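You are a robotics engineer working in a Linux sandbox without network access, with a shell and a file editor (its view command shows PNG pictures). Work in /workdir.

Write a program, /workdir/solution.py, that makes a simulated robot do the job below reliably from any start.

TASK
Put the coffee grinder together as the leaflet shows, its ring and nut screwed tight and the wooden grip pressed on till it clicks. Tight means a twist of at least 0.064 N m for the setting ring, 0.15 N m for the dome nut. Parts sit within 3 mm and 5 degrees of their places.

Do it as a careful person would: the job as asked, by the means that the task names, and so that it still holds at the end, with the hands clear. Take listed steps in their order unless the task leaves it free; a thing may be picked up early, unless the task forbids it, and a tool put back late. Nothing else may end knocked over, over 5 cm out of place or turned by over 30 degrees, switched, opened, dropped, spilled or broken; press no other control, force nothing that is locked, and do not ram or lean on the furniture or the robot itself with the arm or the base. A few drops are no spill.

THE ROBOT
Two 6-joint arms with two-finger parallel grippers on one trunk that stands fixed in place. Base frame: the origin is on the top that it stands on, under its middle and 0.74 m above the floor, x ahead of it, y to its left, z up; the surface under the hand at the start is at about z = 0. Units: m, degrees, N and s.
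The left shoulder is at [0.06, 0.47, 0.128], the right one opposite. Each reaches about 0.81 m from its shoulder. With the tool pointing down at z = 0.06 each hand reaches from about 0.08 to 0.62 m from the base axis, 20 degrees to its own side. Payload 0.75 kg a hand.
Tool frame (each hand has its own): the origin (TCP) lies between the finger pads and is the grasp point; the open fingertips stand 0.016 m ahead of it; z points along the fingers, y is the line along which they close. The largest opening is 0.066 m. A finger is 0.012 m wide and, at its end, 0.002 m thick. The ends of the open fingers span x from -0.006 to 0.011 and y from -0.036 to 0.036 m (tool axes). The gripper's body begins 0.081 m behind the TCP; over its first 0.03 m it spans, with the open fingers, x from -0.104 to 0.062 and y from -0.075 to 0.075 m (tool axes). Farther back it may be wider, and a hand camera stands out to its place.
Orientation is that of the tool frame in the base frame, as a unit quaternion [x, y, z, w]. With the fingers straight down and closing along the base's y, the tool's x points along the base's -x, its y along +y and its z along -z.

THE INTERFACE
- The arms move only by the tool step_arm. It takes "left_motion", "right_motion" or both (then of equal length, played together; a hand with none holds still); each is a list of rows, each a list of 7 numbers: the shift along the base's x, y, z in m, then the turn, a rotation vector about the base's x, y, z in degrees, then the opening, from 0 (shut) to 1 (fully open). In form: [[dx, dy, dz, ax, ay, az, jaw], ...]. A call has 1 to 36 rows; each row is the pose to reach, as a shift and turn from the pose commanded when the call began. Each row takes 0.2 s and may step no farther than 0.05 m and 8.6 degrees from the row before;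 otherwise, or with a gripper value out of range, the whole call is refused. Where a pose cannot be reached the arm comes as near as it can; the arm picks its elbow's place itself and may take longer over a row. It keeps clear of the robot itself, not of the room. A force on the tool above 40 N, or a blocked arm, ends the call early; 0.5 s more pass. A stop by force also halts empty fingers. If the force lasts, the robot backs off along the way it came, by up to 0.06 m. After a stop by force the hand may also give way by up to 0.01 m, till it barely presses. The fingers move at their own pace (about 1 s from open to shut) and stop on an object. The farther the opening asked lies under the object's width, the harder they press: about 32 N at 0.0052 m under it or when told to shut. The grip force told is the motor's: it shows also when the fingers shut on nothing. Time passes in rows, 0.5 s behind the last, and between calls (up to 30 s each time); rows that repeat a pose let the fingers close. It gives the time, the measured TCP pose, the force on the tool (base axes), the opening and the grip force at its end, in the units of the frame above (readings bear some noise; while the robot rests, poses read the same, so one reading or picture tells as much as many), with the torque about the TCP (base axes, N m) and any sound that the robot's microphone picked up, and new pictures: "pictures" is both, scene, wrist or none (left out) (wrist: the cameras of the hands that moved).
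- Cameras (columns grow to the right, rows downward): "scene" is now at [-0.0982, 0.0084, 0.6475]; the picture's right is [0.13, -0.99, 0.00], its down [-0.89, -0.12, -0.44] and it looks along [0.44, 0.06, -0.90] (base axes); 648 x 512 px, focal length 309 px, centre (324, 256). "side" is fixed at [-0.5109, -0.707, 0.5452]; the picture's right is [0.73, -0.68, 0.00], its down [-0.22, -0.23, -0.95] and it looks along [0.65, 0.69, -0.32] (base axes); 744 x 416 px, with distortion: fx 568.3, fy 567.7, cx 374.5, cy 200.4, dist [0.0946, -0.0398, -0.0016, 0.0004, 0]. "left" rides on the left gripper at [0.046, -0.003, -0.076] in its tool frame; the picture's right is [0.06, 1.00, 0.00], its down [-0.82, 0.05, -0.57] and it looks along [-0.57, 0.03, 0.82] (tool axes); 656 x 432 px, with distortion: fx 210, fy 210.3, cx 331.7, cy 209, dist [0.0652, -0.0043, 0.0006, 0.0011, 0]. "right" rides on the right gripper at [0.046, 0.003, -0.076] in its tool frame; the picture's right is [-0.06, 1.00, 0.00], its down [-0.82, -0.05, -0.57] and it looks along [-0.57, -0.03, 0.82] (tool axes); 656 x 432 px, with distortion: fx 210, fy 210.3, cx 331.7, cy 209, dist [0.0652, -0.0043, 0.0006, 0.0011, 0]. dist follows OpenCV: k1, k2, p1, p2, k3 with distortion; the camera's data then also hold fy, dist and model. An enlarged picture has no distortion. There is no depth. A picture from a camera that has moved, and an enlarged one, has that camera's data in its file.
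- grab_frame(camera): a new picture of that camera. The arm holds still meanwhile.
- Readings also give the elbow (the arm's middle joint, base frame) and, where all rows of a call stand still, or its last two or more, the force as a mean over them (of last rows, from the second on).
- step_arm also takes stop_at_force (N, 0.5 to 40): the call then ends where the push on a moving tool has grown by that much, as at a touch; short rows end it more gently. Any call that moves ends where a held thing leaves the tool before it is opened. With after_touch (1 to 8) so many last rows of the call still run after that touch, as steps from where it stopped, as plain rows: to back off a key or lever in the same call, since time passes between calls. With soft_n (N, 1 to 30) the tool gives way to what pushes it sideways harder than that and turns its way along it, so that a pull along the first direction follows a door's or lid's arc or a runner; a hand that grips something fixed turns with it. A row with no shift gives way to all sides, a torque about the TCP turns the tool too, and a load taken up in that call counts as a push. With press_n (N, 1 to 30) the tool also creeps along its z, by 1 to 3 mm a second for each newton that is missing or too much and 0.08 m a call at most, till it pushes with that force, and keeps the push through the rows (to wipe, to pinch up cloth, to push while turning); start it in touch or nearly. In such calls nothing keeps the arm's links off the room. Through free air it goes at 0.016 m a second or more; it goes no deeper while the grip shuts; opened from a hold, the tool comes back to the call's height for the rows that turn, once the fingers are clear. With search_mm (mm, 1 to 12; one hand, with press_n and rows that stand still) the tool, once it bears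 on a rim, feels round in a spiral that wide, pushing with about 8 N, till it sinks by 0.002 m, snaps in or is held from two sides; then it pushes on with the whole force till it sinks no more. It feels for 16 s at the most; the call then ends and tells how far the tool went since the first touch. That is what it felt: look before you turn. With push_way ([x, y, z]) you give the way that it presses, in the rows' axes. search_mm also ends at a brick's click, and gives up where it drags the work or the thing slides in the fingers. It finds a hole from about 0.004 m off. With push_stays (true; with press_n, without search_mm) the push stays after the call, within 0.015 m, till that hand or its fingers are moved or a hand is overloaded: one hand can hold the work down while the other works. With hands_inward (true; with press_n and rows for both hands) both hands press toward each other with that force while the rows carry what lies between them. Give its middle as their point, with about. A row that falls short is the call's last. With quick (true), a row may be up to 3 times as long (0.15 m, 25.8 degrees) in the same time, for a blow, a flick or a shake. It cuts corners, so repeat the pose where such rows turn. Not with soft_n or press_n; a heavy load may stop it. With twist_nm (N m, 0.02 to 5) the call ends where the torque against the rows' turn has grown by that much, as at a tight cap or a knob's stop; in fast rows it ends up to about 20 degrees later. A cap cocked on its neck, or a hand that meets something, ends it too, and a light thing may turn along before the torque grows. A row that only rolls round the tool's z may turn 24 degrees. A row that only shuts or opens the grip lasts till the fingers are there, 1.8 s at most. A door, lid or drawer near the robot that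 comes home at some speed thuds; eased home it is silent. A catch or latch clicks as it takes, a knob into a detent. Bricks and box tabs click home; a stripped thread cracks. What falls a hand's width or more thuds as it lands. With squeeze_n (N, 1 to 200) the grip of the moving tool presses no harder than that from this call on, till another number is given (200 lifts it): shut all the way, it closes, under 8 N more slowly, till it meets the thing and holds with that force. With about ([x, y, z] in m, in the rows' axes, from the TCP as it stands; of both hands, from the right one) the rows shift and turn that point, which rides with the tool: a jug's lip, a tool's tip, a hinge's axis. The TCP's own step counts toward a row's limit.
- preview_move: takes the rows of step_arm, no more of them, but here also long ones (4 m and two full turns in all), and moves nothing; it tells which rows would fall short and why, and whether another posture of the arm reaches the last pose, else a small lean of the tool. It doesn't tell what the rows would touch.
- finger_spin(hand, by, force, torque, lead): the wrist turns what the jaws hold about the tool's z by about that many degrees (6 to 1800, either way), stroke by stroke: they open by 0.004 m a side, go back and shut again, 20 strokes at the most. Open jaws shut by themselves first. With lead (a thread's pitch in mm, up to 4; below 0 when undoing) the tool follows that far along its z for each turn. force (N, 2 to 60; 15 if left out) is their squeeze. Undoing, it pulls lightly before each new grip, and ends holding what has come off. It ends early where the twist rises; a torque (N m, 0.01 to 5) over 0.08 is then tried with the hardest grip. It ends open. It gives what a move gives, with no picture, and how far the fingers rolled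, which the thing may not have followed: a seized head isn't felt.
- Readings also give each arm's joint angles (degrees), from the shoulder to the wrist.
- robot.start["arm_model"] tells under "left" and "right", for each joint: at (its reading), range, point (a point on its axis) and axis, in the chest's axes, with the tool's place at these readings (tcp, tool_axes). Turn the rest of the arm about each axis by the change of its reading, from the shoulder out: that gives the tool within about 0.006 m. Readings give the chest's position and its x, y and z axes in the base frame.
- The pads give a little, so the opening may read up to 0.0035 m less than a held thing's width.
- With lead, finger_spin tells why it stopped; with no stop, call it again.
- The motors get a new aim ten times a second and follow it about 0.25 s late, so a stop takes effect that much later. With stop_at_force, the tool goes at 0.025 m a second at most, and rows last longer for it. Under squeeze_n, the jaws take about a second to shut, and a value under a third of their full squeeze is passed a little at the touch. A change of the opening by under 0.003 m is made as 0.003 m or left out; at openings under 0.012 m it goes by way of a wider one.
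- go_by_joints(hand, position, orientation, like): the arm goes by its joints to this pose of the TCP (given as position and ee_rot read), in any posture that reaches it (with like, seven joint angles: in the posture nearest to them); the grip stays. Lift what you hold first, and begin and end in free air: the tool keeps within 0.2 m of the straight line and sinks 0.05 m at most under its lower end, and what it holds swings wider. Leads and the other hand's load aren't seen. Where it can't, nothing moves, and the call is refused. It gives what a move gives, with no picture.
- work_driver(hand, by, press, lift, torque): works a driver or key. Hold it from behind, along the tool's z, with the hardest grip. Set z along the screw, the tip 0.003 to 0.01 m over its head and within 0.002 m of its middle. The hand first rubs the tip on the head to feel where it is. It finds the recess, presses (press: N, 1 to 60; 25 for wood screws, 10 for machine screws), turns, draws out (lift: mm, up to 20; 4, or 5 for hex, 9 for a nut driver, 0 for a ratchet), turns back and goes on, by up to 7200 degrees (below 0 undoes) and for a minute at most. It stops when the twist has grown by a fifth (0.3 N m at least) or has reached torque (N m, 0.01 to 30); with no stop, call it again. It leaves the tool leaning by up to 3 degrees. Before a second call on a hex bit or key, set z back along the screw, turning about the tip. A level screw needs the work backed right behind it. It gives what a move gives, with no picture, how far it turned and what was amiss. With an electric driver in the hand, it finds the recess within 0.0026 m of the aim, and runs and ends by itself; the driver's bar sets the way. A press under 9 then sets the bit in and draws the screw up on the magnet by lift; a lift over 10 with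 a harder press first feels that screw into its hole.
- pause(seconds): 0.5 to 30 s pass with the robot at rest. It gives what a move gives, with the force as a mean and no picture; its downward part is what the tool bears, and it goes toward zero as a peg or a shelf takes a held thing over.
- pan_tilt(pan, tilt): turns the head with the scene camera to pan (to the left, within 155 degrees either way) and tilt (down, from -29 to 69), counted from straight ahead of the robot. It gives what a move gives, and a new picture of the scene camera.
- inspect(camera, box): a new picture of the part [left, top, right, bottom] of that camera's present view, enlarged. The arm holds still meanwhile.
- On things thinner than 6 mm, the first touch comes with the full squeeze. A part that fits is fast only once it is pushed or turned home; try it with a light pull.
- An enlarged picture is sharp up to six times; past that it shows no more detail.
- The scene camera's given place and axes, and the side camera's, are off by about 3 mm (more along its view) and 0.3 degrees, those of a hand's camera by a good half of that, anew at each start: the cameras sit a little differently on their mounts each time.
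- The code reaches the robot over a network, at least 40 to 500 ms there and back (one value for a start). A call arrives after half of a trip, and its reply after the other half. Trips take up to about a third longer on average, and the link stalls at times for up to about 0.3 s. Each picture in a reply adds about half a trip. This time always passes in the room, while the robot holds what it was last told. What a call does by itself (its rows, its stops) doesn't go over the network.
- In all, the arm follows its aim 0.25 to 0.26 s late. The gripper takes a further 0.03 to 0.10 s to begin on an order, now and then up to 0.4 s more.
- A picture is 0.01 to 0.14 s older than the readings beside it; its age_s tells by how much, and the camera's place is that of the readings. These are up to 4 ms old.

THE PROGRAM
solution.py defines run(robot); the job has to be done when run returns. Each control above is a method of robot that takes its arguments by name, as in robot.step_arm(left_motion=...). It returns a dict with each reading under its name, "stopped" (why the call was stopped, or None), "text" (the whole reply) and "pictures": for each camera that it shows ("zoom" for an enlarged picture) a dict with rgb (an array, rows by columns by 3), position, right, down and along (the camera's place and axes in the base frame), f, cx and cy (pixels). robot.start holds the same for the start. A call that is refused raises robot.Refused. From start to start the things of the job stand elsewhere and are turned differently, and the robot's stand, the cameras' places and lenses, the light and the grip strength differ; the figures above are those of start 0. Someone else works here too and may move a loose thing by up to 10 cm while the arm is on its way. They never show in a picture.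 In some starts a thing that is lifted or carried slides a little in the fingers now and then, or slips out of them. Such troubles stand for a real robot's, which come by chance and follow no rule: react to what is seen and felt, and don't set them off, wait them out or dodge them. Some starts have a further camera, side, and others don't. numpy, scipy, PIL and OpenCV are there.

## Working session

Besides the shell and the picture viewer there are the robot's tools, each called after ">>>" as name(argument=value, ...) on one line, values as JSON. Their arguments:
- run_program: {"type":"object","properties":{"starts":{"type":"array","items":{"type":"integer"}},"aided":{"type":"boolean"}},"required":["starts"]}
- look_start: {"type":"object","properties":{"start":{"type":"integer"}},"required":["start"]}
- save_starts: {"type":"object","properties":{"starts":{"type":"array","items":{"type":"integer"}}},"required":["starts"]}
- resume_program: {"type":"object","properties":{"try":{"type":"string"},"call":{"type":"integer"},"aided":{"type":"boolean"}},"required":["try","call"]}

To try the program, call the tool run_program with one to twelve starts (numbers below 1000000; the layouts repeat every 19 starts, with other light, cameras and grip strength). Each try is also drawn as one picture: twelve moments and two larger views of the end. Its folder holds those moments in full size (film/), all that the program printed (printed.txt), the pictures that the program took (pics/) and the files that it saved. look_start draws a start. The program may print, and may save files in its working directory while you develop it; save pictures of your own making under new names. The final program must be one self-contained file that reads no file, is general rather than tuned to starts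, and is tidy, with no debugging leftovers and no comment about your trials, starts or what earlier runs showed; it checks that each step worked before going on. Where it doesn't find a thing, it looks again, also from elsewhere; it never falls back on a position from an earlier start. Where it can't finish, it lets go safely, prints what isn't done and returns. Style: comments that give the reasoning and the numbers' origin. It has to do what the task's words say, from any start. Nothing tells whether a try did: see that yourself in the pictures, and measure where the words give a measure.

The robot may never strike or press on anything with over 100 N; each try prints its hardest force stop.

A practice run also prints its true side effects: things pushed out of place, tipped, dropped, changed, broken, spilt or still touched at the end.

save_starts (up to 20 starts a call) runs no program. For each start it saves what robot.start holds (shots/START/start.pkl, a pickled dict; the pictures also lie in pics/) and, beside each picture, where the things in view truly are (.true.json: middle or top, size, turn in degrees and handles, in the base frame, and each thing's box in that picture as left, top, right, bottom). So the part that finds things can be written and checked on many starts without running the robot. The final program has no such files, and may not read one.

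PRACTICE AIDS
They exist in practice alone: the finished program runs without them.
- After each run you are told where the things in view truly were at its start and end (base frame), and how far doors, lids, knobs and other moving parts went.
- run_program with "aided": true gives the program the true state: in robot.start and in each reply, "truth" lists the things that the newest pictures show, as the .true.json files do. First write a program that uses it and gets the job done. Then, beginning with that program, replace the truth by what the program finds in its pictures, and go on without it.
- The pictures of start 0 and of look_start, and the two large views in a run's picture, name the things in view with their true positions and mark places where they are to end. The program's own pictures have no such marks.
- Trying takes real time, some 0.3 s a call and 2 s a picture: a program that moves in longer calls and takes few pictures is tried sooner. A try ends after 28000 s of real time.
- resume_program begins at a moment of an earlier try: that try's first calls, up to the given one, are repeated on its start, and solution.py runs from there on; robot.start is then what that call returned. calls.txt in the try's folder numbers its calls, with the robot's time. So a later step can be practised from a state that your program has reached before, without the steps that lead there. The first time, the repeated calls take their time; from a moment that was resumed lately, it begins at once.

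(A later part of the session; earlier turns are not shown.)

```bash
cd /workdir/runs; awk 'index($0,"===== drawer in"){f=1} f' 035_start137/log.txt | grep "plan \|drag_body\|body: bel\|grasp \|TROUBLE\|move_aside" | head -60 | cut -c1-150
```

```text
[60|74] grinder body: believed [365.  141.   -0.1] yaw -81.9 lean 0.0 | true(60) [366. 140.   0.] yaw -82.0 tilt 0 top 0.098
[60|74]    plan [365. 141.  -0.] yaw -82 -> [295. -30.  -0.] yaw 58 {crank} left hand
[60|74] -- move_aside crank
[60|74]    grasp lean -15 facing 11
[81|143]    plan [365. 141.   0.] yaw -82 -> [315. 110.   0.] yaw -22 {spacer} left hand
[81|143] -- move_aside spacer
[81|143]    grasp lean -15 facing -75
[99|199]    plan [365. 141.   0.] yaw -82 -> [315. 110.   0.] yaw -22 set() left hand
[99|199] -- drag_body left hand
[99|199]    grasp lean -0 facing -82
[107|227] grinder body: believed [365.6 141.1   0.1] yaw -81.9 lean 0.1 | true(107) [366. 140.   0.] yaw -82.0 tilt 0 top 0.098
[116|238] grinder body: believed [316.7 110.5  -0.1] yaw -21.9 lean 0.0 | true(116) [318. 109.   0.] yaw -22.0 tilt 0 top 0.098
[116|238]    plan [317. 110.  -0.] yaw -22 -> [315. 110.  -0.] yaw -22 set() left hand
[116|238] -- drag_body left hand
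[116|238]    grasp lean -0 facing -22
[122|255] grinder body: believed [316.  109.8   0.1] yaw -21.9 lean 0.2 | true(122) [318. 109.   0.] yaw -22.0 tilt 0 top 0.098
[129|264] grinder body: believed [316.5 110.8  -0. ] yaw -21.9 lean 0.0 | true(129) [318. 109.   0.] yaw -22.0 tilt 0 top 0.098
[129|264]    plan [317. 111.  -0.] yaw -22 -> [315. 110.  -0.] yaw -22 set() left hand
[129|264] -- drag_body left hand
[129|264]    grasp lean 0 facing -22
[138|286] grinder body: believed [316.2 110.1   0.1] yaw -21.9 lean 0.1 | true(138) [318. 109.   0.] yaw -22.0 tilt 0 top 0.098
[145|293] grinder body: believed [316.4 110.7  -0.1] yaw -21.9 lean 0.0 | true(145) [318. 109.   0.] yaw -22.0 tilt 0 top 0.098
[145|293]    plan [316. 111.  -0.] yaw -22 -> [315. 110.  -0.] yaw -22 set() left hand
[145|293] -- drag_body left hand
[145|293]    grasp lean 0 facing -22
[152|312] grinder body: believed [316. 110.  -0.] yaw -21.9 lean 0.1 | true(152) [318. 109.   0.] yaw -22.0 tilt 0 top 0.098
[159|320] grinder body: believed [316.5 110.7  -0. ] yaw -21.8 lean 0.0 | true(159) [318. 110.   0.] yaw -22.0 tilt 0 top 0.098
[159|320]    plan [317. 111.  -0.] yaw -22 -> [315. 110.  -0.] yaw -22 set() left hand
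[159|320] -- drag_body left hand
[159|320]    grasp lean 0 facing -22
[166|338] grinder body: believed [316.1 110.1   0. ] yaw -21.9 lean 0.1 | true(166) [318. 110.   0.] yaw -22.0 tilt 0 top 0.098
[173|346] grinder body: believed [316.2 110.5   0. ] yaw -21.8 lean 0.0 | true(173) [318. 110.   0.] yaw -22.0 tilt 0 top 0.098
[173|346]    plan [316. 110.   0.] yaw -22 -> [315. 110.   0.] yaw -22 set() left hand
[173|346] -- drag_body left hand
[173|346]    grasp lean -0 facing -22
[179|363] grinder body: believed [316.4 110.3   0.1] yaw -21.9 lean 0.0 | true(179) [318. 110.   0.] yaw -22.0 tilt 0 top 0.098
[186|371] grinder body: believed [316.5 110.7   0. ] yaw -21.8 lean 0.0 | true(186) [318. 110.   0.] yaw -22.0 tilt 0 top 0.098
[186|371]    plan [317. 111.   0.] yaw -22 -> [315. 110.   0.] yaw -22 set() left hand
[186|371] -- drag_body left hand
[186|371]    grasp lean 0 facing -22
[193|390] grinder body: believed [316.3 110.3   0. ] yaw -21.8 lean 0.0 | true(193) [318. 110.   0.] yaw -22.0 tilt 0 top 0.098
[200|398] grinder body: believed [316.5 110.9  -0.1] yaw -21.8 lean 0.0 | true(200) [318. 110.   0.] yaw -22.0 tilt 0 top 0.098
[200|398]    plan [317. 111.  -0.] yaw -22 -> [315. 110.  -0.] yaw -22 set() left hand
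[200|398] -- drag_body left hand
[200|398]    grasp lean 0 facing -22
[208|417] grinder body: believed [316.6 110.1  -0. ] yaw -21.9 lean 0.0 | true(208) [318. 110.   0.] yaw -22.0 tilt 0 top 0.098
[215|425] grinder body: believed [316.5 110.8  -0.1] yaw -21.8 lean 0.0 | true(215) [318. 110.   0.] yaw -21.0 tilt 0 top 0.098
[215|425]    plan [317. 111.  -0.] yaw -22 -> [315. 110.  -0.] yaw -22 set() left hand
[215|425] -- drag_body left hand
[215|425]    grasp lean -0 facing -22
[222|443] grinder body: believed [316.2 110.2   0.1] yaw -21.8 lean 0.1 | true(222) [318. 110.   0.] yaw -21.0 tilt 0 top 0.098
[229|451] grinder body: believed [316.4 111.   -0.1] yaw -21.8 lean 0.0 | true(229) [318. 110.   0.] yaw -21.0 tilt 0 top 0.098
[229|451]    plan [316. 111.  -0.] yaw -22 -> [315. 110.  -0.] yaw -22 set() left hand
[229|451] -- drag_body left hand
[229|451]    grasp lean -0 facing -22
[236|469] grinder body: believed [316.2 110.2   0.1] yaw -21.8 lean 0.2 | true(236) [318. 110.   0.] yaw -21.0 tilt 0 top 0.098
[243|477] grinder body: believed [316.6 110.8  -0. ] yaw -21.7 lean 0.0 | true(243) [318. 110.   0.] yaw -21.0 tilt 0 top 0.098
[261|486] grinder body: believed [316.5 110.7  -0. ] yaw -21.7 lean 0.0 | true(261) [318. 110.   0.] yaw -21.0 tilt 0 top 0.098
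[261|486]    plan [316. 111.  -0.] yaw -22 -> [315. 110.  -0.] yaw -22 set() left hand
[261|486] -- drag_body left hand
```

```bash
cd /workdir/dev; wc -l src/*.py; cat src/78_room.py
```

```text
    99 src/10_geo.py
   272 src/20_vis.py
   148 src/30_parts.py
    74 src/40_belief.py
   323 src/50_arm.py
   245 src/60_cell.py
   333 src/70_hands.py
   405 src/75_find.py
   125 src/78_room.py
   485 src/80_steps.py
    74 src/90_run.py
  2583 total
# ---------------------------------------------------------------------------------------------
# The work place. Both hands have to reach the grinder, and the drawer needs a free run.
# ---------------------------------------------------------------------------------------------

def drawer_at(cell, out, up=0.0):
    """The drawer's pose when it stands out by so much. Shut, its front lies on the body's wall."""
    return cell.frame_of(BODY) @ pose((0, -0.0184 - out, DRAWER.seat + up))


def drawer_run(cell):
    return {'in': [drawer_at(cell, 0.047), drawer_at(cell, 0.12, -0.008), drawer_at(cell, 0.12, 0.03)]}


def slide(start, end, count):
    step = gap(start, end)
    return [nudged(start, step * share) for share in np.linspace(0, 1, count)]


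def in_the_way(things, start, end, margin):
    """The things that the body would sweep between two poses, that would stand in the drawer's run,
    or that would be too near the grinder to be taken later."""
    owners, rods = things
    sweep = []
    for frame in slide(start, end, 10):
        flat = np.abs((rods[:, :2] - frame[:2, 3]) @ frame[:2, :2]) - 0.06
        sweep.append(norm(np.maximum(flat, 0), axis=1) + np.minimum(flat.max(axis=1), 0) - rods[:, 3])
    swept = np.min(sweep, axis=0) < np.minimum(0.012, sweep[0] - MM)
    flat = (rods[:, :2] - end[:2, 3]) @ end[:2, :2]
    run = norm(np.maximum(np.abs(flat - (0, -0.12)) - (0.042, 0.062), 0), axis=1) - rods[:, 3] < margin
    near = norm(flat, axis=1) - rods[:, 3] < KEEP_OUT + margin + 0.015 * (owners == CRANK)  # the hand lies across the crank
    return (set(owners[swept]) | set(owners[run & (rods[:, 2] > 0.009)]) - {DRAWER}
            | set(owners[near]) - {DRAWER, BURR, BOARD, None})


def best_drag(cell, end, without):
    """The cost, the arm and the grasp on the body's rim for sliding it to a pose."""
    path, options = slide(cell.frame_of(BODY), end, 7), [(np.inf, None, None)]
    for arm, side, facing, lean in itertools.product(cell.arms, (1, -1), BODY.facings, rad([0, 15, -15])):
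        grasp = hand_at(BODY.hold * (1, side, 1), facing, lean)
        frames = [each @ grasp for each in path]
        if all(arm.reaches(each) for each in frames) and np.abs(np.diff([arm.joints_for(each) for each in frames], axis=0)).max() < 1:
            frames += [shifted(frames[0], UP * 0.05), shifted(frames[-1], UP * 0.04)]
            options.append((burden(cell, arm, frames, BODY.width + SPARE, (BODY, *without)) + abs(lean) * 3, arm, grasp))
    return min(options, key=lambda option: option[0])


def work_places(cell):
    """Poses for the body, each with a rough cost and the parts that would have to make way, the cheapest first."""
    start, things = cell.frame_of(BODY), footprints(cell)
    del things[BODY]
    things = np.concatenate([[thing] * len(rods) for thing, rods in things.items()]), np.concatenate(list(things.values()))
    ends = [pose((x, y, start[2, 3]), rz(yaw_of(start) + turn)) for x in np.arange(0.215, 0.36, 0.02)
            for y in np.arange(-0.11, 0.2, 0.02) for turn in rad(np.arange(-160, 181, 20))]
    options = []
    for end in [start] + ends:
        margin = 0 if end is start else 0.006  # a drag ends a little off
        near, far = sorted(norm((end[:3, 3] - arm.shoulder)[:2]) + margin for arm in cell.arms)
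        if near < 0.505 and far < 0.7 and end[0, 3] > 0.195:  # the nearer hand has to stand upright over the nut
            blockers = in_the_way(things, start, end, margin)
            if not blockers & {None, BOARD, SHAFT, WASHER}:
                step = gap(start, end)
                cost = 1.5 * (end is not start) + norm(step[:3]) / 0.15 + abs(step[5]) / 2 + 2 * len(blockers)
                options.append((cost + max(near - 0.48, 0) / 0.03 + max(far - 0.58, 0) / 0.03, end, blockers))
    return sorted(options, key=lambda option: option[0])


def plan_work_place(cell):
    """The pose for the body that makes the least work. Gives it, the parts that have to make way,
    and the arm and grasp to drag the body (no arm if it may stay)."""
    start, least, best, tried = cell.frame_of(BODY), np.inf, None, 0
    too_far = {arm: norm((cell.frame_of(DRAWER)[:3, 3] - arm.shoulder)[:2]) > 0.62 for arm in cell.arms}  # it would have to change hands
    for cost, end, blockers in work_places(cell):
        if cost + 0.7 >= least or (best and tried > 25):
            break
        with cell.supposing(BODY, end):
            run = drawer_run(cell)['in']
            cost += min(lean / 2 + burden(cell, arm, [each @ grasp for each in run], WIDEST, (DRAWER, *blockers)) + 2 * too_far[arm]
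                        for (lean, _, grasp), arm in itertools.product(grasps(DRAWER), cell.arms) if lean < 2)
        drag = (0, None, None) if np.allclose(end, start) or cost >= least else best_drag(cell, end, blockers)
        if cost + drag[0] < least:
            tried += 1
            with cell.supposing(BODY, end):
                cost += drag[0] + 2 * (DRAWER not in blockers and not best_way(cell, DRAWER, drawer_run(cell), blockers))
                if cost < least and best_way(cell, SHAFT, {yaw: [end @ pose(UP * up, rz(yaw)) for up in (0.054, 0.12)] for yaw in SHAFT.yaws}, blockers):
                    least, best = cost, (end, blockers, *drag[1:])
    if not best:
        raise Trouble('there is no room for the work')
    return best


def drag_body(cell, arm, grasp, end):
    """Slides the body by its rim, since it is too heavy to lift. It may turn in the fingers, so it
    is looked at after each leg."""
    close_on(cell, arm, BODY, grasp, grasp)
    step = gap(cell.frame_of(BODY), end)
    for frame in slide(cell.frame_of(BODY), end, int(max(norm(step[:3]) / 0.06, abs(step[5]) / rad(40))) + 2)[1:]:
        arm.line(frame @ inv(cell.belief.values[BODY]), speed=0.05, free=False)
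        if not see_load(cell, arm) or norm(gap(cell.frame_of(BODY), frame) * [1, 1, 1, 0, 0, 0.06]) > 0.025:
            break
    else:
        # Friction holds it back by some millimetres, so the last aim lies as far beyond.
        lag = gap(cell.frame_of(BODY), end) * [1, 1, 0, 0, 0, 1]
        arm.line(nudged(end, lag) @ inv(cell.belief.values[BODY]), speed=0.05, free=False)
    arm.line(arm.tool(), free=False)
    let_go(cell, arm, None, BODY.height + 0.035)
    frame = cell.frame_of(BODY)
    cell.note(BODY, pose(frame[:3, 3] * [1, 1, 0], rz(yaw_of(frame))), spread([4, 4, 0.3], [0.1, 0.1, 4]))
    if not cell.look(arm, BODY, least=0.6):
        cell.lose(BODY)
        raise Trouble('the body is not where it was slid to')


def make_room(cell):
    for _ in range(12):
        end, blockers, arm, grasp = plan_work_place(cell)
        if blockers:
            part = min(blockers, key=PARTS.index)
            with cell.supposing(BODY, end):
                goals = drawer_run(cell) if part is DRAWER else {yaw: [end @ pose(UP * up, rz(yaw)) for up in (part.seat, 0.2)] for yaw in part.yaws}
            move_aside(cell, part, goals, [end @ pose((0, -0.1, 0))] + slide(cell.frame_of(BODY), end, 6))
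        elif arm:
            drag_body(cell, arm, grasp, end)
        else:
            return
    raise Trouble('the body does not come to its work place')
```

```bash
cd /workdir/dev; cat src/80_steps.py src/90_run.py
```

```text
# ---------------------------------------------------------------------------------------------
# The steps of the leaflet
# ---------------------------------------------------------------------------------------------

TAIL = 0.085  # from the crank's hub to its pin
# Where a part's aim lies at each try (mm, and degrees for a keyed part). The first two trust the pictures.
DITHER = [(0, 0, 0), (0, 0, 0), (1.5, 0, -1.5), (-0.8, 1.3, 1.5), (-0.8, -1.3, 3)]


def see_body(cell, arm):
    if not cell.look(arm, BODY) and not cell.look(None, BODY):
        cell.lose(BODY)
        raise Trouble('the body is not where it was')


def hold_fast(cell, arm):
    if not see_load(cell, arm):
        raise Trouble(f'the {arm.load} has turned in the fingers')


def put_drawer_in(cell):
    """The opening is only 1.4 mm wider than the drawer. So the drawer goes in askew, one corner
    first, is pushed against that side of the opening, and is straightened there."""
    if DRAWER in cell.mounted():
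        return shut_drawer(cell)
    tell_front(cell)
    make_room(cell)
    arm, _ = fetch(cell, DRAWER, drawer_run(cell))
    back = pose((0, 0.0566, 0))

    def aim(out, up=0.0, aside=0.0, skew=0.0):
        return drawer_at(cell, out, up) @ back @ pose((aside, 0, 0), rz(skew)) @ inv(back) @ inv(cell.belief.values[DRAWER])

    def standing_out():
        return (DRAWER.hold - apply(inv(drawer_at(cell, 0)) @ cell.frame_of(DRAWER), DRAWER.hold))[1]

    # The drawer's back is over the body's base plate from 98 mm out, and meets the opening at 86 mm.
    arm.travel(aim(0.105, 0.03))
    hold_fast(cell, arm)
    see_body(cell, arm)
    arm.line(aim(0.094, 0.008), speed=0.05)
    for side, further in ((1, 0), (-1, 0), (1, 1.5 * MM), (-1, 1.5 * MM)):
        hold_fast(cell, arm)
        skew, off = side * rad(8), side * (2.5 * MM + further)
        arm.line(aim(0.093, 0.5 * MM, -off, skew), speed=0.03, free=False)
        arm.settle(aim(0.093, 0.5 * MM, -off, skew), MM, (cell.belief.values[DRAWER] @ back)[:3, 3], 0.8 * MM, tries=3)
        for way in ((0.086, 0, -off, skew), (0.086, 0, off, skew), (0.084, 0, off, skew / 4), (0.078, 0, off / 2), (0.07, 0), (0.058, 0), (0.047, 0)):
            arm.line(aim(*way), speed=0.025, free=False)
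            if standing_out() > way[0] + 0.006:
                break
        if standing_out() < 0.066:
            break
        arm.line(aim(0.094, 0.003), speed=0.03, free=False)
        cell.belief.loosen(BODY, spread([1.5, 1.5, 0], [0, 0, 1.5]))
        see_body(cell, arm)
    else:
        raise Trouble('the drawer does not go into its opening')
    out = standing_out()
    cell.hand_over(DRAWER, BODY, spread(1, 1))
    cell.belief.put(DRAWER, inv(cell.frame_of(BODY)) @ drawer_at(cell, out), spread([0.6, 2, 1], [3, 0.5, 1]))
    arm.grip(WIDEST)
    arm.line(shifted(arm.tool(), UP * 0.035 - cell.frame_of(BODY)[:3, 1] * 0.03), speed=0.06)
    shut_drawer(cell)


def shut_drawer(cell):
    """Pushes on the knob with the fingertips nearly shut."""
    def standing_out():
        return -(inv(drawer_at(cell, 0)) @ cell.frame_of(DRAWER))[1, 3]

    options = []
    for arm, facing, lean in itertools.product(cell.arms, DRAWER.facings, rad(LEANS)):
        pusher = hand_at(np.array([0, -0.0625, 0.02]), facing, lean)
        frames = [drawer_at(cell, out, up) @ pusher for out, up in ((0, 0), (standing_out() + 0.01, 0), (standing_out() + 0.01, 0.03))]
        options.append((burden(cell, arm, frames, 0.005, (DRAWER,)) + abs(lean) + norm(gap(arm.tool(), frames[2])[3:]) / 2, arm, pusher))
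    cost, arm, pusher = min(options, key=lambda option: option[0])
    if cost == np.inf:
        raise Trouble('no hand can shut the drawer')
    make_way(cell, arm)
    arm.travel(drawer_at(cell, standing_out() + 0.012, 0.035) @ pusher, 0.005)
    arm.line(drawer_at(cell, standing_out() + 0.012) @ pusher, speed=0.06)
    for out in (0.025, 0.01, *np.arange(0.002, -0.012, -0.003)):
        if out < standing_out():
            arm.line(drawer_at(cell, out) @ pusher, speed=0.04, free=False)
            if arm.miss(drawer_at(cell, out) @ pusher) @ cell.frame_of(BODY)[:3, 1] < (-0.0035 if out < 0 else -0.008):
                break
    out = max(-(inv(drawer_at(cell, 0) @ pusher) @ arm.tool())[:3, 3] @ pusher[1, :3], 0)
    arm.line(drawer_at(cell, out + 0.012) @ pusher)
    arm.opening = WIDEST
    arm.line(drawer_at(cell, out + 0.04, 0.035) @ pusher)
    cell.belief.loosen(BODY, spread([1, 3, 0], [0, 0, 1.5], cell.frame_of(BODY)))
    cell.belief.put(DRAWER, inv(cell.frame_of(BODY)) @ drawer_at(cell, out), spread([0.6, 1.5, 0.3], 0.4))
    see_body(cell, arm)
    cell.look(arm, DRAWER)
    if standing_out() > 2.2 * MM:
        raise Trouble('the drawer is not shut')


def seat_of(cell, part, yaw, up=0.0):
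    """A part's pose on its way down to its seat. Up high it is centred on the shaft's tip, since the
    shaft may lean till the hopper holds it; lower down on the body's axis."""
    if part is GRIP:
        return pose(apply(cell.frame_of(CRANK), (TAIL, 0, 0.008)) + UP * up, rz(yaw))
    body = cell.frame_of(BODY)
    place = apply(body, (0, 0, part.seat + up))
    if SHAFT in cell.mounted():
        tip = apply(cell.frame_of(SHAFT), (0, 0, SHAFT.height))
        place[:2] += (tip - place)[:2] * np.clip((part.seat + up - HOPPER.seat) / 0.06, 0, 1)
    return pose(place, rz(yaw_of(cell.frame_of(SHAFT) if part is CRANK else body) + yaw))


def put_on(cell, part, mark=None, yaws=None, free=0.0, floor=-4 * MM, within=3 * MM):
    """Takes a part and lowers it onto its seat. The mark is the part by which it is aimed; it
    comes down by the height called free below the grinder's top before it can meet anything.
    Gives the arm, which still holds it."""
    clear = grinder_top(cell) - seat_of(cell, part, 0)[2, 3]
    goals = {yaw: [seat_of(cell, part, yaw, up) for up in (0, clear + 0.018)] for yaw in (part.yaws if yaws is None else yaws)}
    arm, yaw = fetch(cell, part, goals)
    play = {CRANK: rad(9), BURR: rad(2), HOPPER: rad(1.5)}.get(part, 0)

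    def aim(up, stray=(0, 0, 0)):
        stray = dither + stray
        return shifted(seat_of(cell, part, yaw + stray[2] * play, up), stray * [MM, MM, 0]) @ inv(cell.belief.values[part])

    def feel_around(up, radius):
        # The shaft swings between the pads instead of sliding that way, till its cone meets the ring
        # burr and levers the foot to the middle. For that the hand has to go four times as far.
        across = unit(aim(0)[:3, 1] * (1, 1, 0))
        along = np.cross(UP, across) * (4 if part is SHAFT else 1)
        ring = [radius * (along * np.sin(angle) + across * np.cos(angle) + UP * np.sin(2 * angle) / 2) for angle in np.linspace(0, 2 * np.pi, 13)]
        arm.follow([arm.joints_for(aim(up, stray)) for stray in ring], free=False)

    # It first stops short of the axis, where the camera sees past the part.
    dither = np.zeros(3)
    hover = shifted(aim(clear + 0.016), -0.02 * aim(0)[:3, 0] * [1, 1, 0])
    arm.travel(hover if arm.reaches(hover) else aim(clear + 0.016))
    up = clear - free + 0.004
    for attempt, dither in enumerate(np.array(DITHER)):
        hold_fast(cell, arm)
        see_body(cell, arm)
        if mark:
            see_crank(cell, arm) if mark is CRANK else cell.look(arm, mark)
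        if part is SHAFT:  # the hand's camera looks along it and can't tell well how it hangs
            cell.look(None, SHAFT)
        if not attempt and free:
            arm.line(aim(clear + 0.008))
        arm.line(aim(up), speed=0.05, free=not attempt)
        arm.settle(aim(up), 0.7 * MM, cell.belief.values[part][:3, 3], tries=4)
        up = lower(cell, arm, aim, floor)
        for radius in (1.6, 2.6):
            if up > within:
                feel_around(up - 3 * MM, radius)
                up = lower(cell, arm, aim, floor)
        see_load(cell, arm)
        up = (cell.frame_of(part) - seat_of(cell, part, yaw))[2, 3]
        if up < within:
            return arm
        up = max(up + 0.006, (clear - free + 0.004) * (part is SHAFT))  # the shaft's foot has to come right off the bushing
        arm.line(aim(up), speed=0.03, free=False)
        cell.belief.loosen(BODY, spread([0.5, 0.5, 0], [0, 0, 0.5]))
        if SHAFT in cell.mounted():
            cell.belief.loosen(SHAFT, spread(0, [0.3, 0.3, 10] if HOPPER in cell.mounted() else [1.5, 1.5, 10]))
    raise Trouble(f'the {part} does not go down onto its seat')


def leave_on(cell, arm, shift=0.6, lean=0.6):
    """Lets a part go on its seat, which centres it to within so many mm and degrees, and sees that it stays."""
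    part = arm.load
    let_go(cell, arm, BODY, max(grinder_top(cell), cell.frame_of(part)[2, 3] + part.height) + 0.012)
    seat = seat_of(cell, GRIP, 0, MM) if part is GRIP else cell.frame_of(BODY) @ pose(UP * part.seat, rz(yaw_of(cell.belief.values[part])))
    cell.belief.put(part, inv(cell.frame_of(BODY)) @ seat, spread([shift, shift, 0.7], [lean, lean, 3]))
    if not cell.look(arm, part, least=0.35) and not cell.look(None, part, least=0.35):
        cell.lose(part)
        raise Trouble(f'the {part} is not on its seat')


def put_burr_in(cell):
    leave_on(cell, put_on(cell, BURR, free=0.009))


def put_shaft_in(cell):
    leave_on(cell, put_on(cell, SHAFT, BURR, rad(ALL_ROUND), free=0.019), lean=1.5)


def put_spring_on(cell):
    leave_on(cell, put_on(cell, SPRING, SHAFT), shift=1, lean=1.5)


def put_hopper_on(cell):
    leave_on(cell, put_on(cell, HOPPER, SHAFT, free=0.03), shift=0.4, lean=0.3)
    cell.belief.put(SHAFT, pose(UP * SHAFT.seat, rz(yaw_of(cell.belief.values[SHAFT]))), spread(0.4, [0.25, 0.25, 15]))


def put_ring_on(cell):
    leave_on(cell, put_on(cell, RING, SHAFT))


def put_washer_on(cell):
    leave_on(cell, put_on(cell, WASHER, SHAFT))


def put_spacer_on(cell):
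    leave_on(cell, put_on(cell, SPACER, SHAFT))


def put_crank_on(cell):
    """The crank has to point where the other hand can hold it for the nut. If none of the square's
    four ways does, the shaft is turned first."""
    def choices(turn):
        cranks = {yaw: seat_of(cell, CRANK, yaw - turn) for yaw in SHAFT.yaws}
        goals = {yaw: [crank, shifted(crank, UP * 0.035)] for yaw, crank in cranks.items() if best_hold(cell, crank)}
        return [yaw for yaw, goal in goals.items() if any(burden(cell, arm, [each @ grasp for each in goal], CRANK.width + LOOSE, (CRANK,)) < 1.5
                                                          for (_, _, grasp), arm in itertools.product(grasps(CRANK), cell.arms))]

    arm = nearest_arm(cell)
    for _ in range(3):
        make_way(cell, arm)
        arm.travel(on_axis(arm, apply(cell.frame_of(SHAFT), (0, 0, SHAFT.height + 0.012)), 0) @ pose((-0.025, 0, 0)), WIDEST)
        cell.belief.loosen(SHAFT, spread(0, [0, 0, 30]))
        see_body(cell, arm)
        cell.look(arm, SHAFT)
        yaws = choices(0)
        if yaws:
            arm = put_on(cell, CRANK, SHAFT, yaws, floor=-1 * MM)
            let_go(cell, arm, BODY, grinder_top(cell) + 0.02)
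            return see_crank(cell, arm)
        turn = max(rad([45, 30, 60, 15, 75]), key=lambda turn: len(choices(turn)))
        flats = wrap(yaw_of(on_axis(arm, cell.frame_of(SHAFT)[:3, 3], 0)) - yaw_of(cell.frame_of(SHAFT)), np.pi / 2)
        spin(cell, arm, SHAFT, 0.118, flats, turn)
    raise Trouble('there is no way to put the crank on')


def see_crank(cell, arm):
    """The crank may swing round with the shaft. Till the nut is tight it may also droop by 13 degrees."""
    yaw = yaw_of(cell.belief.values[CRANK])
    play = 0.25 if NUT in cell.mounted() and cell.belief.values[NUT][2, 3] < NUT.seat - 0.005 else 1
    for droop, swing in ((0, 8), (6, 8), (12, 8), (0, 30), (10, 30), (0, 90)):
        cell.belief.put(CRANK, pose(UP * CRANK.seat, rz(yaw) @ ry(rad(droop * play))), spread([0.7, 0.7, play], [2 * play, 2.5 * play, swing], rz(yaw)))
        if cell.look(arm, CRANK, least=0.5):
            if GRIP in cell.mounted():
                cell.belief.put(GRIP, inv(cell.frame_of(BODY)) @ seat_of(cell, GRIP, 0), spread(1, 1))
            return
    raise Trouble('the crank is not seen on the shaft')


def put_nut_on(cell):
    leave_on(cell, put_on(cell, NUT, SHAFT), lean=1.5)


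# Screwing

STROKE = rad(140)  # the last joint rolls this far to either side


def nearest_arm(cell):
    return min(cell.arms, key=lambda arm: norm(arm.shoulder - cell.frame_of(BODY)[:3, 3]))


def on_axis(arm, point, roll):
    """The tool pointing down with its tips at a point and its last joint at the given angle. The axis
    of that joint passes a millimetre beside the point, so that the part lies well on the pads."""
    frame = pose(point + UP * GRIP_POINT[2], ry(np.pi))
    return frame @ pose(axes=rz(roll - arm.side * arm.joints_for(frame)[5])) @ pose((-MM, 0, 0))


def spin(cell, arm, part, height, roll, angle):
    """Takes the shaft, or the nut on it, at a height on that part, and turns it gently clockwise with all that it carries."""
    def aim(up, roll):
        return on_axis(arm, apply(cell.frame_of(part), UP * (height + up)), roll)

    arm.travel(aim(0.045, roll), part.width + LOOSE)
    see_body(cell, arm)
    cell.look(arm, part)
    arm.line(aim(0, roll), speed=0.05)
    arm.settle(aim(0, roll), MM, (0, 0, GRIP_POINT[2]), MM, tries=4)
    arm.grip(0, 15)
    arm.send([arm.command @ pose(axes=rz(each)) for each in angle * (1 - np.cos(np.linspace(0, np.pi, 4 + int(angle / rad(5))))) / 2])
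    arm.grip(part.width + LOOSE)
    arm.line(aim(0.045, arm.roll()), speed=0.07)
    for each in {SHAFT, CRANK, NUT, GRIP} & {*cell.mounted()}:
        cell.belief.put(each, pose(axes=rz(-angle)) @ cell.belief.values[each], spread(0.5, [0.4, 0.4, 5]))


def wind(arm, tight):
    """One clockwise stroke. Tells whether the twist has come to the tight one."""
    width = arm.width()
    while arm.roll() < STROKE - rad(8):
        if arm.turn(STROKE - arm.roll(), twist_nm=0.08):
            break
        # That stop also comes by chance, so the twist is felt in small steps. Its readings scatter by 0.04 N m.
        twists = []
        while arm.roll() < STROKE + rad(15) and (len(twists) < 4 or max(twists[-3:]) > 0.08):
            arm.turn(rad(3))
            twists.append(arm.twist())
            if np.sum(np.array(twists[-3:]) > tight) > 1:
                return True
            if arm.width() < width - 3 * MM:
                raise Trouble('the fingers have slipped off')
    return False


def screw_down(cell, arm, part, home, pitch, tight, squeeze):
    """Turns a part down its thread, stroke by stroke, till it is tight near the height called home.
    Its height is counted from the turns, which is finer than one picture tells it."""
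    def aim(up, roll=-STROKE):
        return on_axis(arm, apply(cell.frame_of(part), part.hold + UP * up), roll)

    height = min(cell.belief.values[part][2, 3], part.seat)
    arm.travel(aim(grinder_top(cell) + 0.012 - cell.frame_of(part)[2, 3]), part.width + LOOSE)
    see_body(cell, arm)
    cell.look(arm, part)
    for _ in range(14):
        arm.line(aim(0), speed=0.05)
        arm.settle(aim(0), MM, (0, 0, GRIP_POINT[2]), MM, tries=4)
        arm.grip(0, squeeze)
        if abs(arm.width() - part.width + 1.5 * MM) > 4 * MM:
            raise Trouble(f'the fingers missed the {part}')
        arm.send([shifted(arm.command, -UP * 3 * MM)])  # the thread draws the part down
        is_tight = wind(arm, tight)
        height = max(height - pitch * (arm.roll() + STROKE) / (2 * np.pi), home)
        arm.grip(part.width + LOOSE)
        arm.resume()
        arm.follow(arm.between([arm.joints(), arm.joints_for(aim(MM, arm.roll() if is_tight else -STROKE))]))
        cell.belief.put(part, pose(UP * height), spread([0.5, 0.5, 0.3], 0.5))
        cell.look(arm, part, least=0.35)
        if is_tight and height < (home + part.seat) / 2:
            cell.belief.put(part, pose(UP * home), spread([0.5, 0.5, 0.4], 0.4))
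            return
        if is_tight:
            arm.follow(arm.between([arm.joints(), arm.joints_for(aim(MM))]))
    raise Trouble(f'the {part} does not come tight')


def rise(cell, arm):
    arm.line(shifted(arm.tool(), UP * (grinder_top(cell) + 0.015 - apply(arm.tool(), GRIP_POINT)[2])), speed=0.07)


def tighten_ring(cell):
    arm = nearest_arm(cell)
    make_way(cell, arm)
    screw_down(cell, arm, RING, 0.1392, 1.5 * MM, tight=0.14, squeeze=18)
    rise(cell, arm)


def best_hold(cell, crank):
    """How one hand can hold the crank's tail from the side while the other turns the nut over it.
    Gives both arms and the holding tool's pose on the crank, or None."""
    options = []
    for turner, holder in itertools.permutations(cell.arms):
        rolls = [on_axis(turner, apply(cell.frame_of(BODY), UP * NUT.seat), roll) for roll in np.linspace(-STROKE, STROKE, 9)]
        cost = burden(cell, turner, [rolls[4], shifted(rolls[4], UP * 0.03)], NUT.width + LOOSE, PARTS)
        swept = np.concatenate([turner.balls(turner.joints_for(each), NUT.width + LOOSE)[-40:] for each in rolls])
        for lean, skew in itertools.product(rad([-70, 70, -60, -80]), rad([0, 15, -15, 30, -30])):
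            hold = backed(hand_at(np.array([TAIL, 0, 0.004]), np.pi * (lean > 0) + skew, lean), -0.004)
            frames = [crank @ hold, shifted(crank @ hold, -UP * 0.02), backed(crank @ hold, 0.04)]
            total = cost + burden(cell, holder, frames, 0.04, (CRANK,)) + abs(skew)
            if total < np.inf:
                balls = holder.balls(holder.joints_for(frames[0]), 0.022)
                apart = np.min(norm(balls[:, None, :3] - swept[:, :3], axis=2) - balls[:, 3:] - swept[:, 3])
                options += [(total + max(0.03 - apart, 0) * 100, turner, holder, hold)] * bool(apart > 0.008)
    return min(options, key=lambda option: option[0])[1:] if options else None


def level_crank(cell):
    return pose(apply(cell.frame_of(BODY), UP * CRANK.seat), rz(yaw_of(cell.frame_of(CRANK))))


def come_beside(arm, frame, opening):
    """With the hand held level the joints sag otherwise, so the first move may end a centimetre off."""
    arm.travel(frame, opening)
    arm.settle(frame, 3 * MM, height=3 * MM, tries=8)


def tighten_nut(cell):
    """The shaft turns freely, so the other hand holds the crank, level, against the twist."""
    way = best_hold(cell, level_crank(cell))
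    if not way:
        raise Trouble('no hand can hold the crank')
    turner, holder, hold = way
    planned = level_crank(cell)

    def at_tail(crank):
        return shifted(planned @ hold, apply(crank, (TAIL, 0, 0.004)) - apply(planned, (TAIL, 0, 0.004)))

    make_way(cell, holder)
    come_beside(holder, backed(at_tail(cell.frame_of(CRANK)), 0.04), 0.04)
    see_crank(cell, holder)
    if norm(gap(planned, level_crank(cell))[3:]) > rad(15):
        raise Trouble('the crank has swung round')
    holder.line(at_tail(cell.frame_of(CRANK)), speed=0.05)
    holder.settle(at_tail(cell.frame_of(CRANK)), 2 * MM)
    holder.grip(0, 15)
    if not 0.016 < holder.width() < 0.025:
        raise Trouble('the fingers missed the crank')
    goal = at_tail(level_crank(cell))
    holder.line(goal, speed=0.04, free=False)
    holder.line(shifted(goal, -UP * holder.miss(goal)[2]), speed=0.04, free=False)
    cell.belief.put(CRANK, inv(cell.frame_of(BODY)) @ level_crank(cell), spread(0.7, [1, 2, 2]))
    screw_down(cell, turner, NUT, 0.1773, MM, tight=0.27, squeeze=200)
    rise(cell, turner)
    holder.grip(0.04)
    holder.line(backed(holder.tool(), 0.04), speed=0.06)
    holder.park()


# The wooden grip

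def swing_crank(cell, yaw):
    """Turns the crank to a direction on the body by its nut; clockwise only, which can't loosen that."""
    arm = nearest_arm(cell)
    for _ in range(5):
        angle = (yaw_of(cell.belief.values[CRANK]) - yaw + rad(3)) % (2 * np.pi) - rad(3)
        if angle < rad(3):
            return
        angle = min(angle, 2 * STROKE)
        make_way(cell, arm)
        spin(cell, arm, NUT, NUT.hold[2], -angle / 2, angle)
        arm.park()
        see_crank(cell, None)
    raise Trouble('the crank does not stay where it is turned to')


def best_pinch(cell, crank):
    """How a hand can come from the side, with one finger over the grip and one under the crank.
    Gives the cost, the arm and the tool's pose on the crank."""
    options = []
    for arm, skew, side, rise in itertools.product(cell.arms, rad(np.arange(-90, 91, 15)), (1, -1), rad([0, 8])):
        axes = rz(np.pi + skew) @ ry(np.pi / 2 + rise) @ rz(side * np.pi / 2)
        pinch = pose((TAIL, 0, 0.0225) - axes @ (GRIP_POINT - (0, 0, 0.004)), axes)
        cost = burden(cell, arm, [crank @ backed(pinch, away) for away in (0, 0.025, 0.05)], WIDEST, (CRANK, GRIP))
        options.append((cost + abs(skew) / 3 + 4 * rise, arm, pinch))
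    return min(options, key=lambda option: option[0])


def put_grip_on(cell):
    """First the crank is turned, if need be, to where the grip can be put on and pressed."""
    def cost(turn):
        crank = level_crank(cell) @ pose(axes=rz(-turn))
        goals = {yaw: [crank @ pose((TAIL, 0, up), rz(yaw)) for up in (0.008, 0.045)] for yaw in GRIP.yaws}
        pinch = best_pinch(cell, crank)[0]
        return pinch + 1.5 * (turn > 0) + (0 if pinch < np.inf and best_way(cell, GRIP, goals, (CRANK,)) else 3)

    turn = min(rad(np.arange(0, 360, 30)), key=cost) if cost(0) > 1.5 else 0
    swing_crank(cell, yaw_of(cell.belief.values[CRANK]) - turn)
    cell.snaps = 0
    leave_on(cell, put_on(cell, GRIP, CRANK, floor=-1 * MM, within=4.5 * MM), shift=1, lean=1.5)


def press_grip(cell):
    """The grip and the crank's tail are squeezed together, so that the press doesn't tip the grinder."""
    if cell.snaps:
        return
    cost, arm, pinch = best_pinch(cell, level_crank(cell))
    if cost == np.inf:
        raise Trouble('no hand can press the grip')
    make_way(cell, arm)
    come_beside(arm, backed(cell.frame_of(CRANK) @ pinch, 0.05), WIDEST)
    see_crank(cell, arm)
    arm.line(cell.frame_of(CRANK) @ pinch, speed=0.05)
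    arm.settle(cell.frame_of(CRANK) @ pinch, 1.5 * MM)
    arm.grip(0)
    arm.send([arm.command] * 3)
    arm.grip(WIDEST)
    arm.line(backed(arm.tool(), 0.05), speed=0.06)
    see_crank(cell, arm)
    if not cell.snaps:
        raise Trouble('the grip has not clicked')


def finish(cell):
    """Turns the crank as in the leaflet's last picture, and sees that the parts which show are in place."""
    swing_crank(cell, 0)
    make_way(cell)
    see_body(cell, None)
    missing = [str(part) for part in (HOPPER, NUT, GRIP) if not cell.look(None, part, least=0.35)]
    if missing:
        raise Trouble(f'the {" and the ".join(missing)} cannot be seen in place')


# Each step with the part that it puts on, if any.
STEPS = [('drawer in', put_drawer_in, None), ('ring burr in', put_burr_in, BURR), ('shaft in', put_shaft_in, SHAFT),
         ('spring on', put_spring_on, SPRING), ('hopper on', put_hopper_on, HOPPER), ('setting ring on', put_ring_on, RING),
         ('setting ring tight', tighten_ring, None), ('washer on', put_washer_on, WASHER), ('spacer on', put_spacer_on, SPACER),
         ('crank on', put_crank_on, CRANK), ('dome nut on', put_nut_on, NUT), ('dome nut tight', tighten_nut, None),
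         ('wooden grip on', put_grip_on, GRIP), ('wooden grip pressed', press_grip, None), ('last check', finish, None)]
# ---------------------------------------------------------------------------------------------
# The whole job
# ---------------------------------------------------------------------------------------------

def back_off(cell):
    """After trouble: lets go of the grinder, lifts any load clear of it and takes the hands out of the way."""
    for arm in sorted(cell.arms, key=lambda arm: lean_of(arm.tool()), reverse=True):
        arm.resume()
        if arm.load is BODY:
            cell.hand_over(BODY, None, spread(3, 3))
        with contextlib.suppress(Trouble):
            if arm.load:
                lift_clear(cell, arm)
            elif arm.room([arm.joints()])[0] < 0.01:
                arm.grip(max(arm.opening, arm.width() + LOOSE))
                arm.line(backed(arm.tool(), 0.04), speed=0.06)
    make_way(cell)


def put_down(cell, but=None):
    """Empties the hands, standing each part on its foot if the grasp allows."""
    for arm in cell.arms:
        part = arm.load
        if part and part is not but:
            back, spots = inv(cell.belief.values[part]), free_spots(cell, part)[:200:2]
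            socket = [apply(cell.frame_of(BOARD), ON_BOARD[SHAFT])] if BOARD in cell.things() else []
            goals = (goal for tilt in part.tilts for spot in (socket if part is SHAFT and not tilt else spots)
                     for goal in on_table(part, spot, YAWS, tilt).values() if is_handy(goal[0] @ back))
            goal = next((goal for goal in goals if burden(cell, arm, [each @ back for each in goal], arm.width() + LOOSE, (part,)) < 2), None)
            if goal is None:
                raise Trouble(f'there is no place to put the {part} down')
            set_down(cell, arm, shifted(goal[0], -UP * 0.002))


def stand_up(cell):
    """Brings what has fallen over back onto its foot. The shaft is taken as it lies."""
    for part, _ in itertools.product(cell.things(), range(4)):
        if part is not SHAFT and not is_upright(cell.frame_of(part)):
            turn_up(cell, part)


def attempt(cell, step, part=None):
    """Does a step, unless its part is on already. After trouble it sorts things out and begins anew."""
    troubles = []
    while True:
        try:
            if troubles:
                back_off(cell)
                survey(cell)
                put_down(cell, but=SHAFT)  # it is safer in the hand
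                stand_up(cell)
            return None if part in cell.mounted() else step(cell)
        except Trouble as trouble:
            print(f'Trouble: {trouble}.')
            troubles.append(str(trouble))
            if troubles.count(troubles[-1]) > trouble.patience or len(troubles) > 11:
                raise


def run(robot):
    cell, left_to_do = Cell(robot), list(STEPS)
    try:
        for arm in cell.arms:
            cell.learn_mount(arm)
        attempt(cell, survey)
        while left_to_do:
            attempt(cell, *left_to_do[0][1:])
            del left_to_do[0]
        print('The grinder is put together.')
    except (Trouble, robot.Refused):
        for tidy in (back_off, put_down, make_way):
            with contextlib.suppress(Trouble, robot.Refused):
                tidy(cell)
        print('Not done:', ', '.join(step[0] for step in left_to_do))
```

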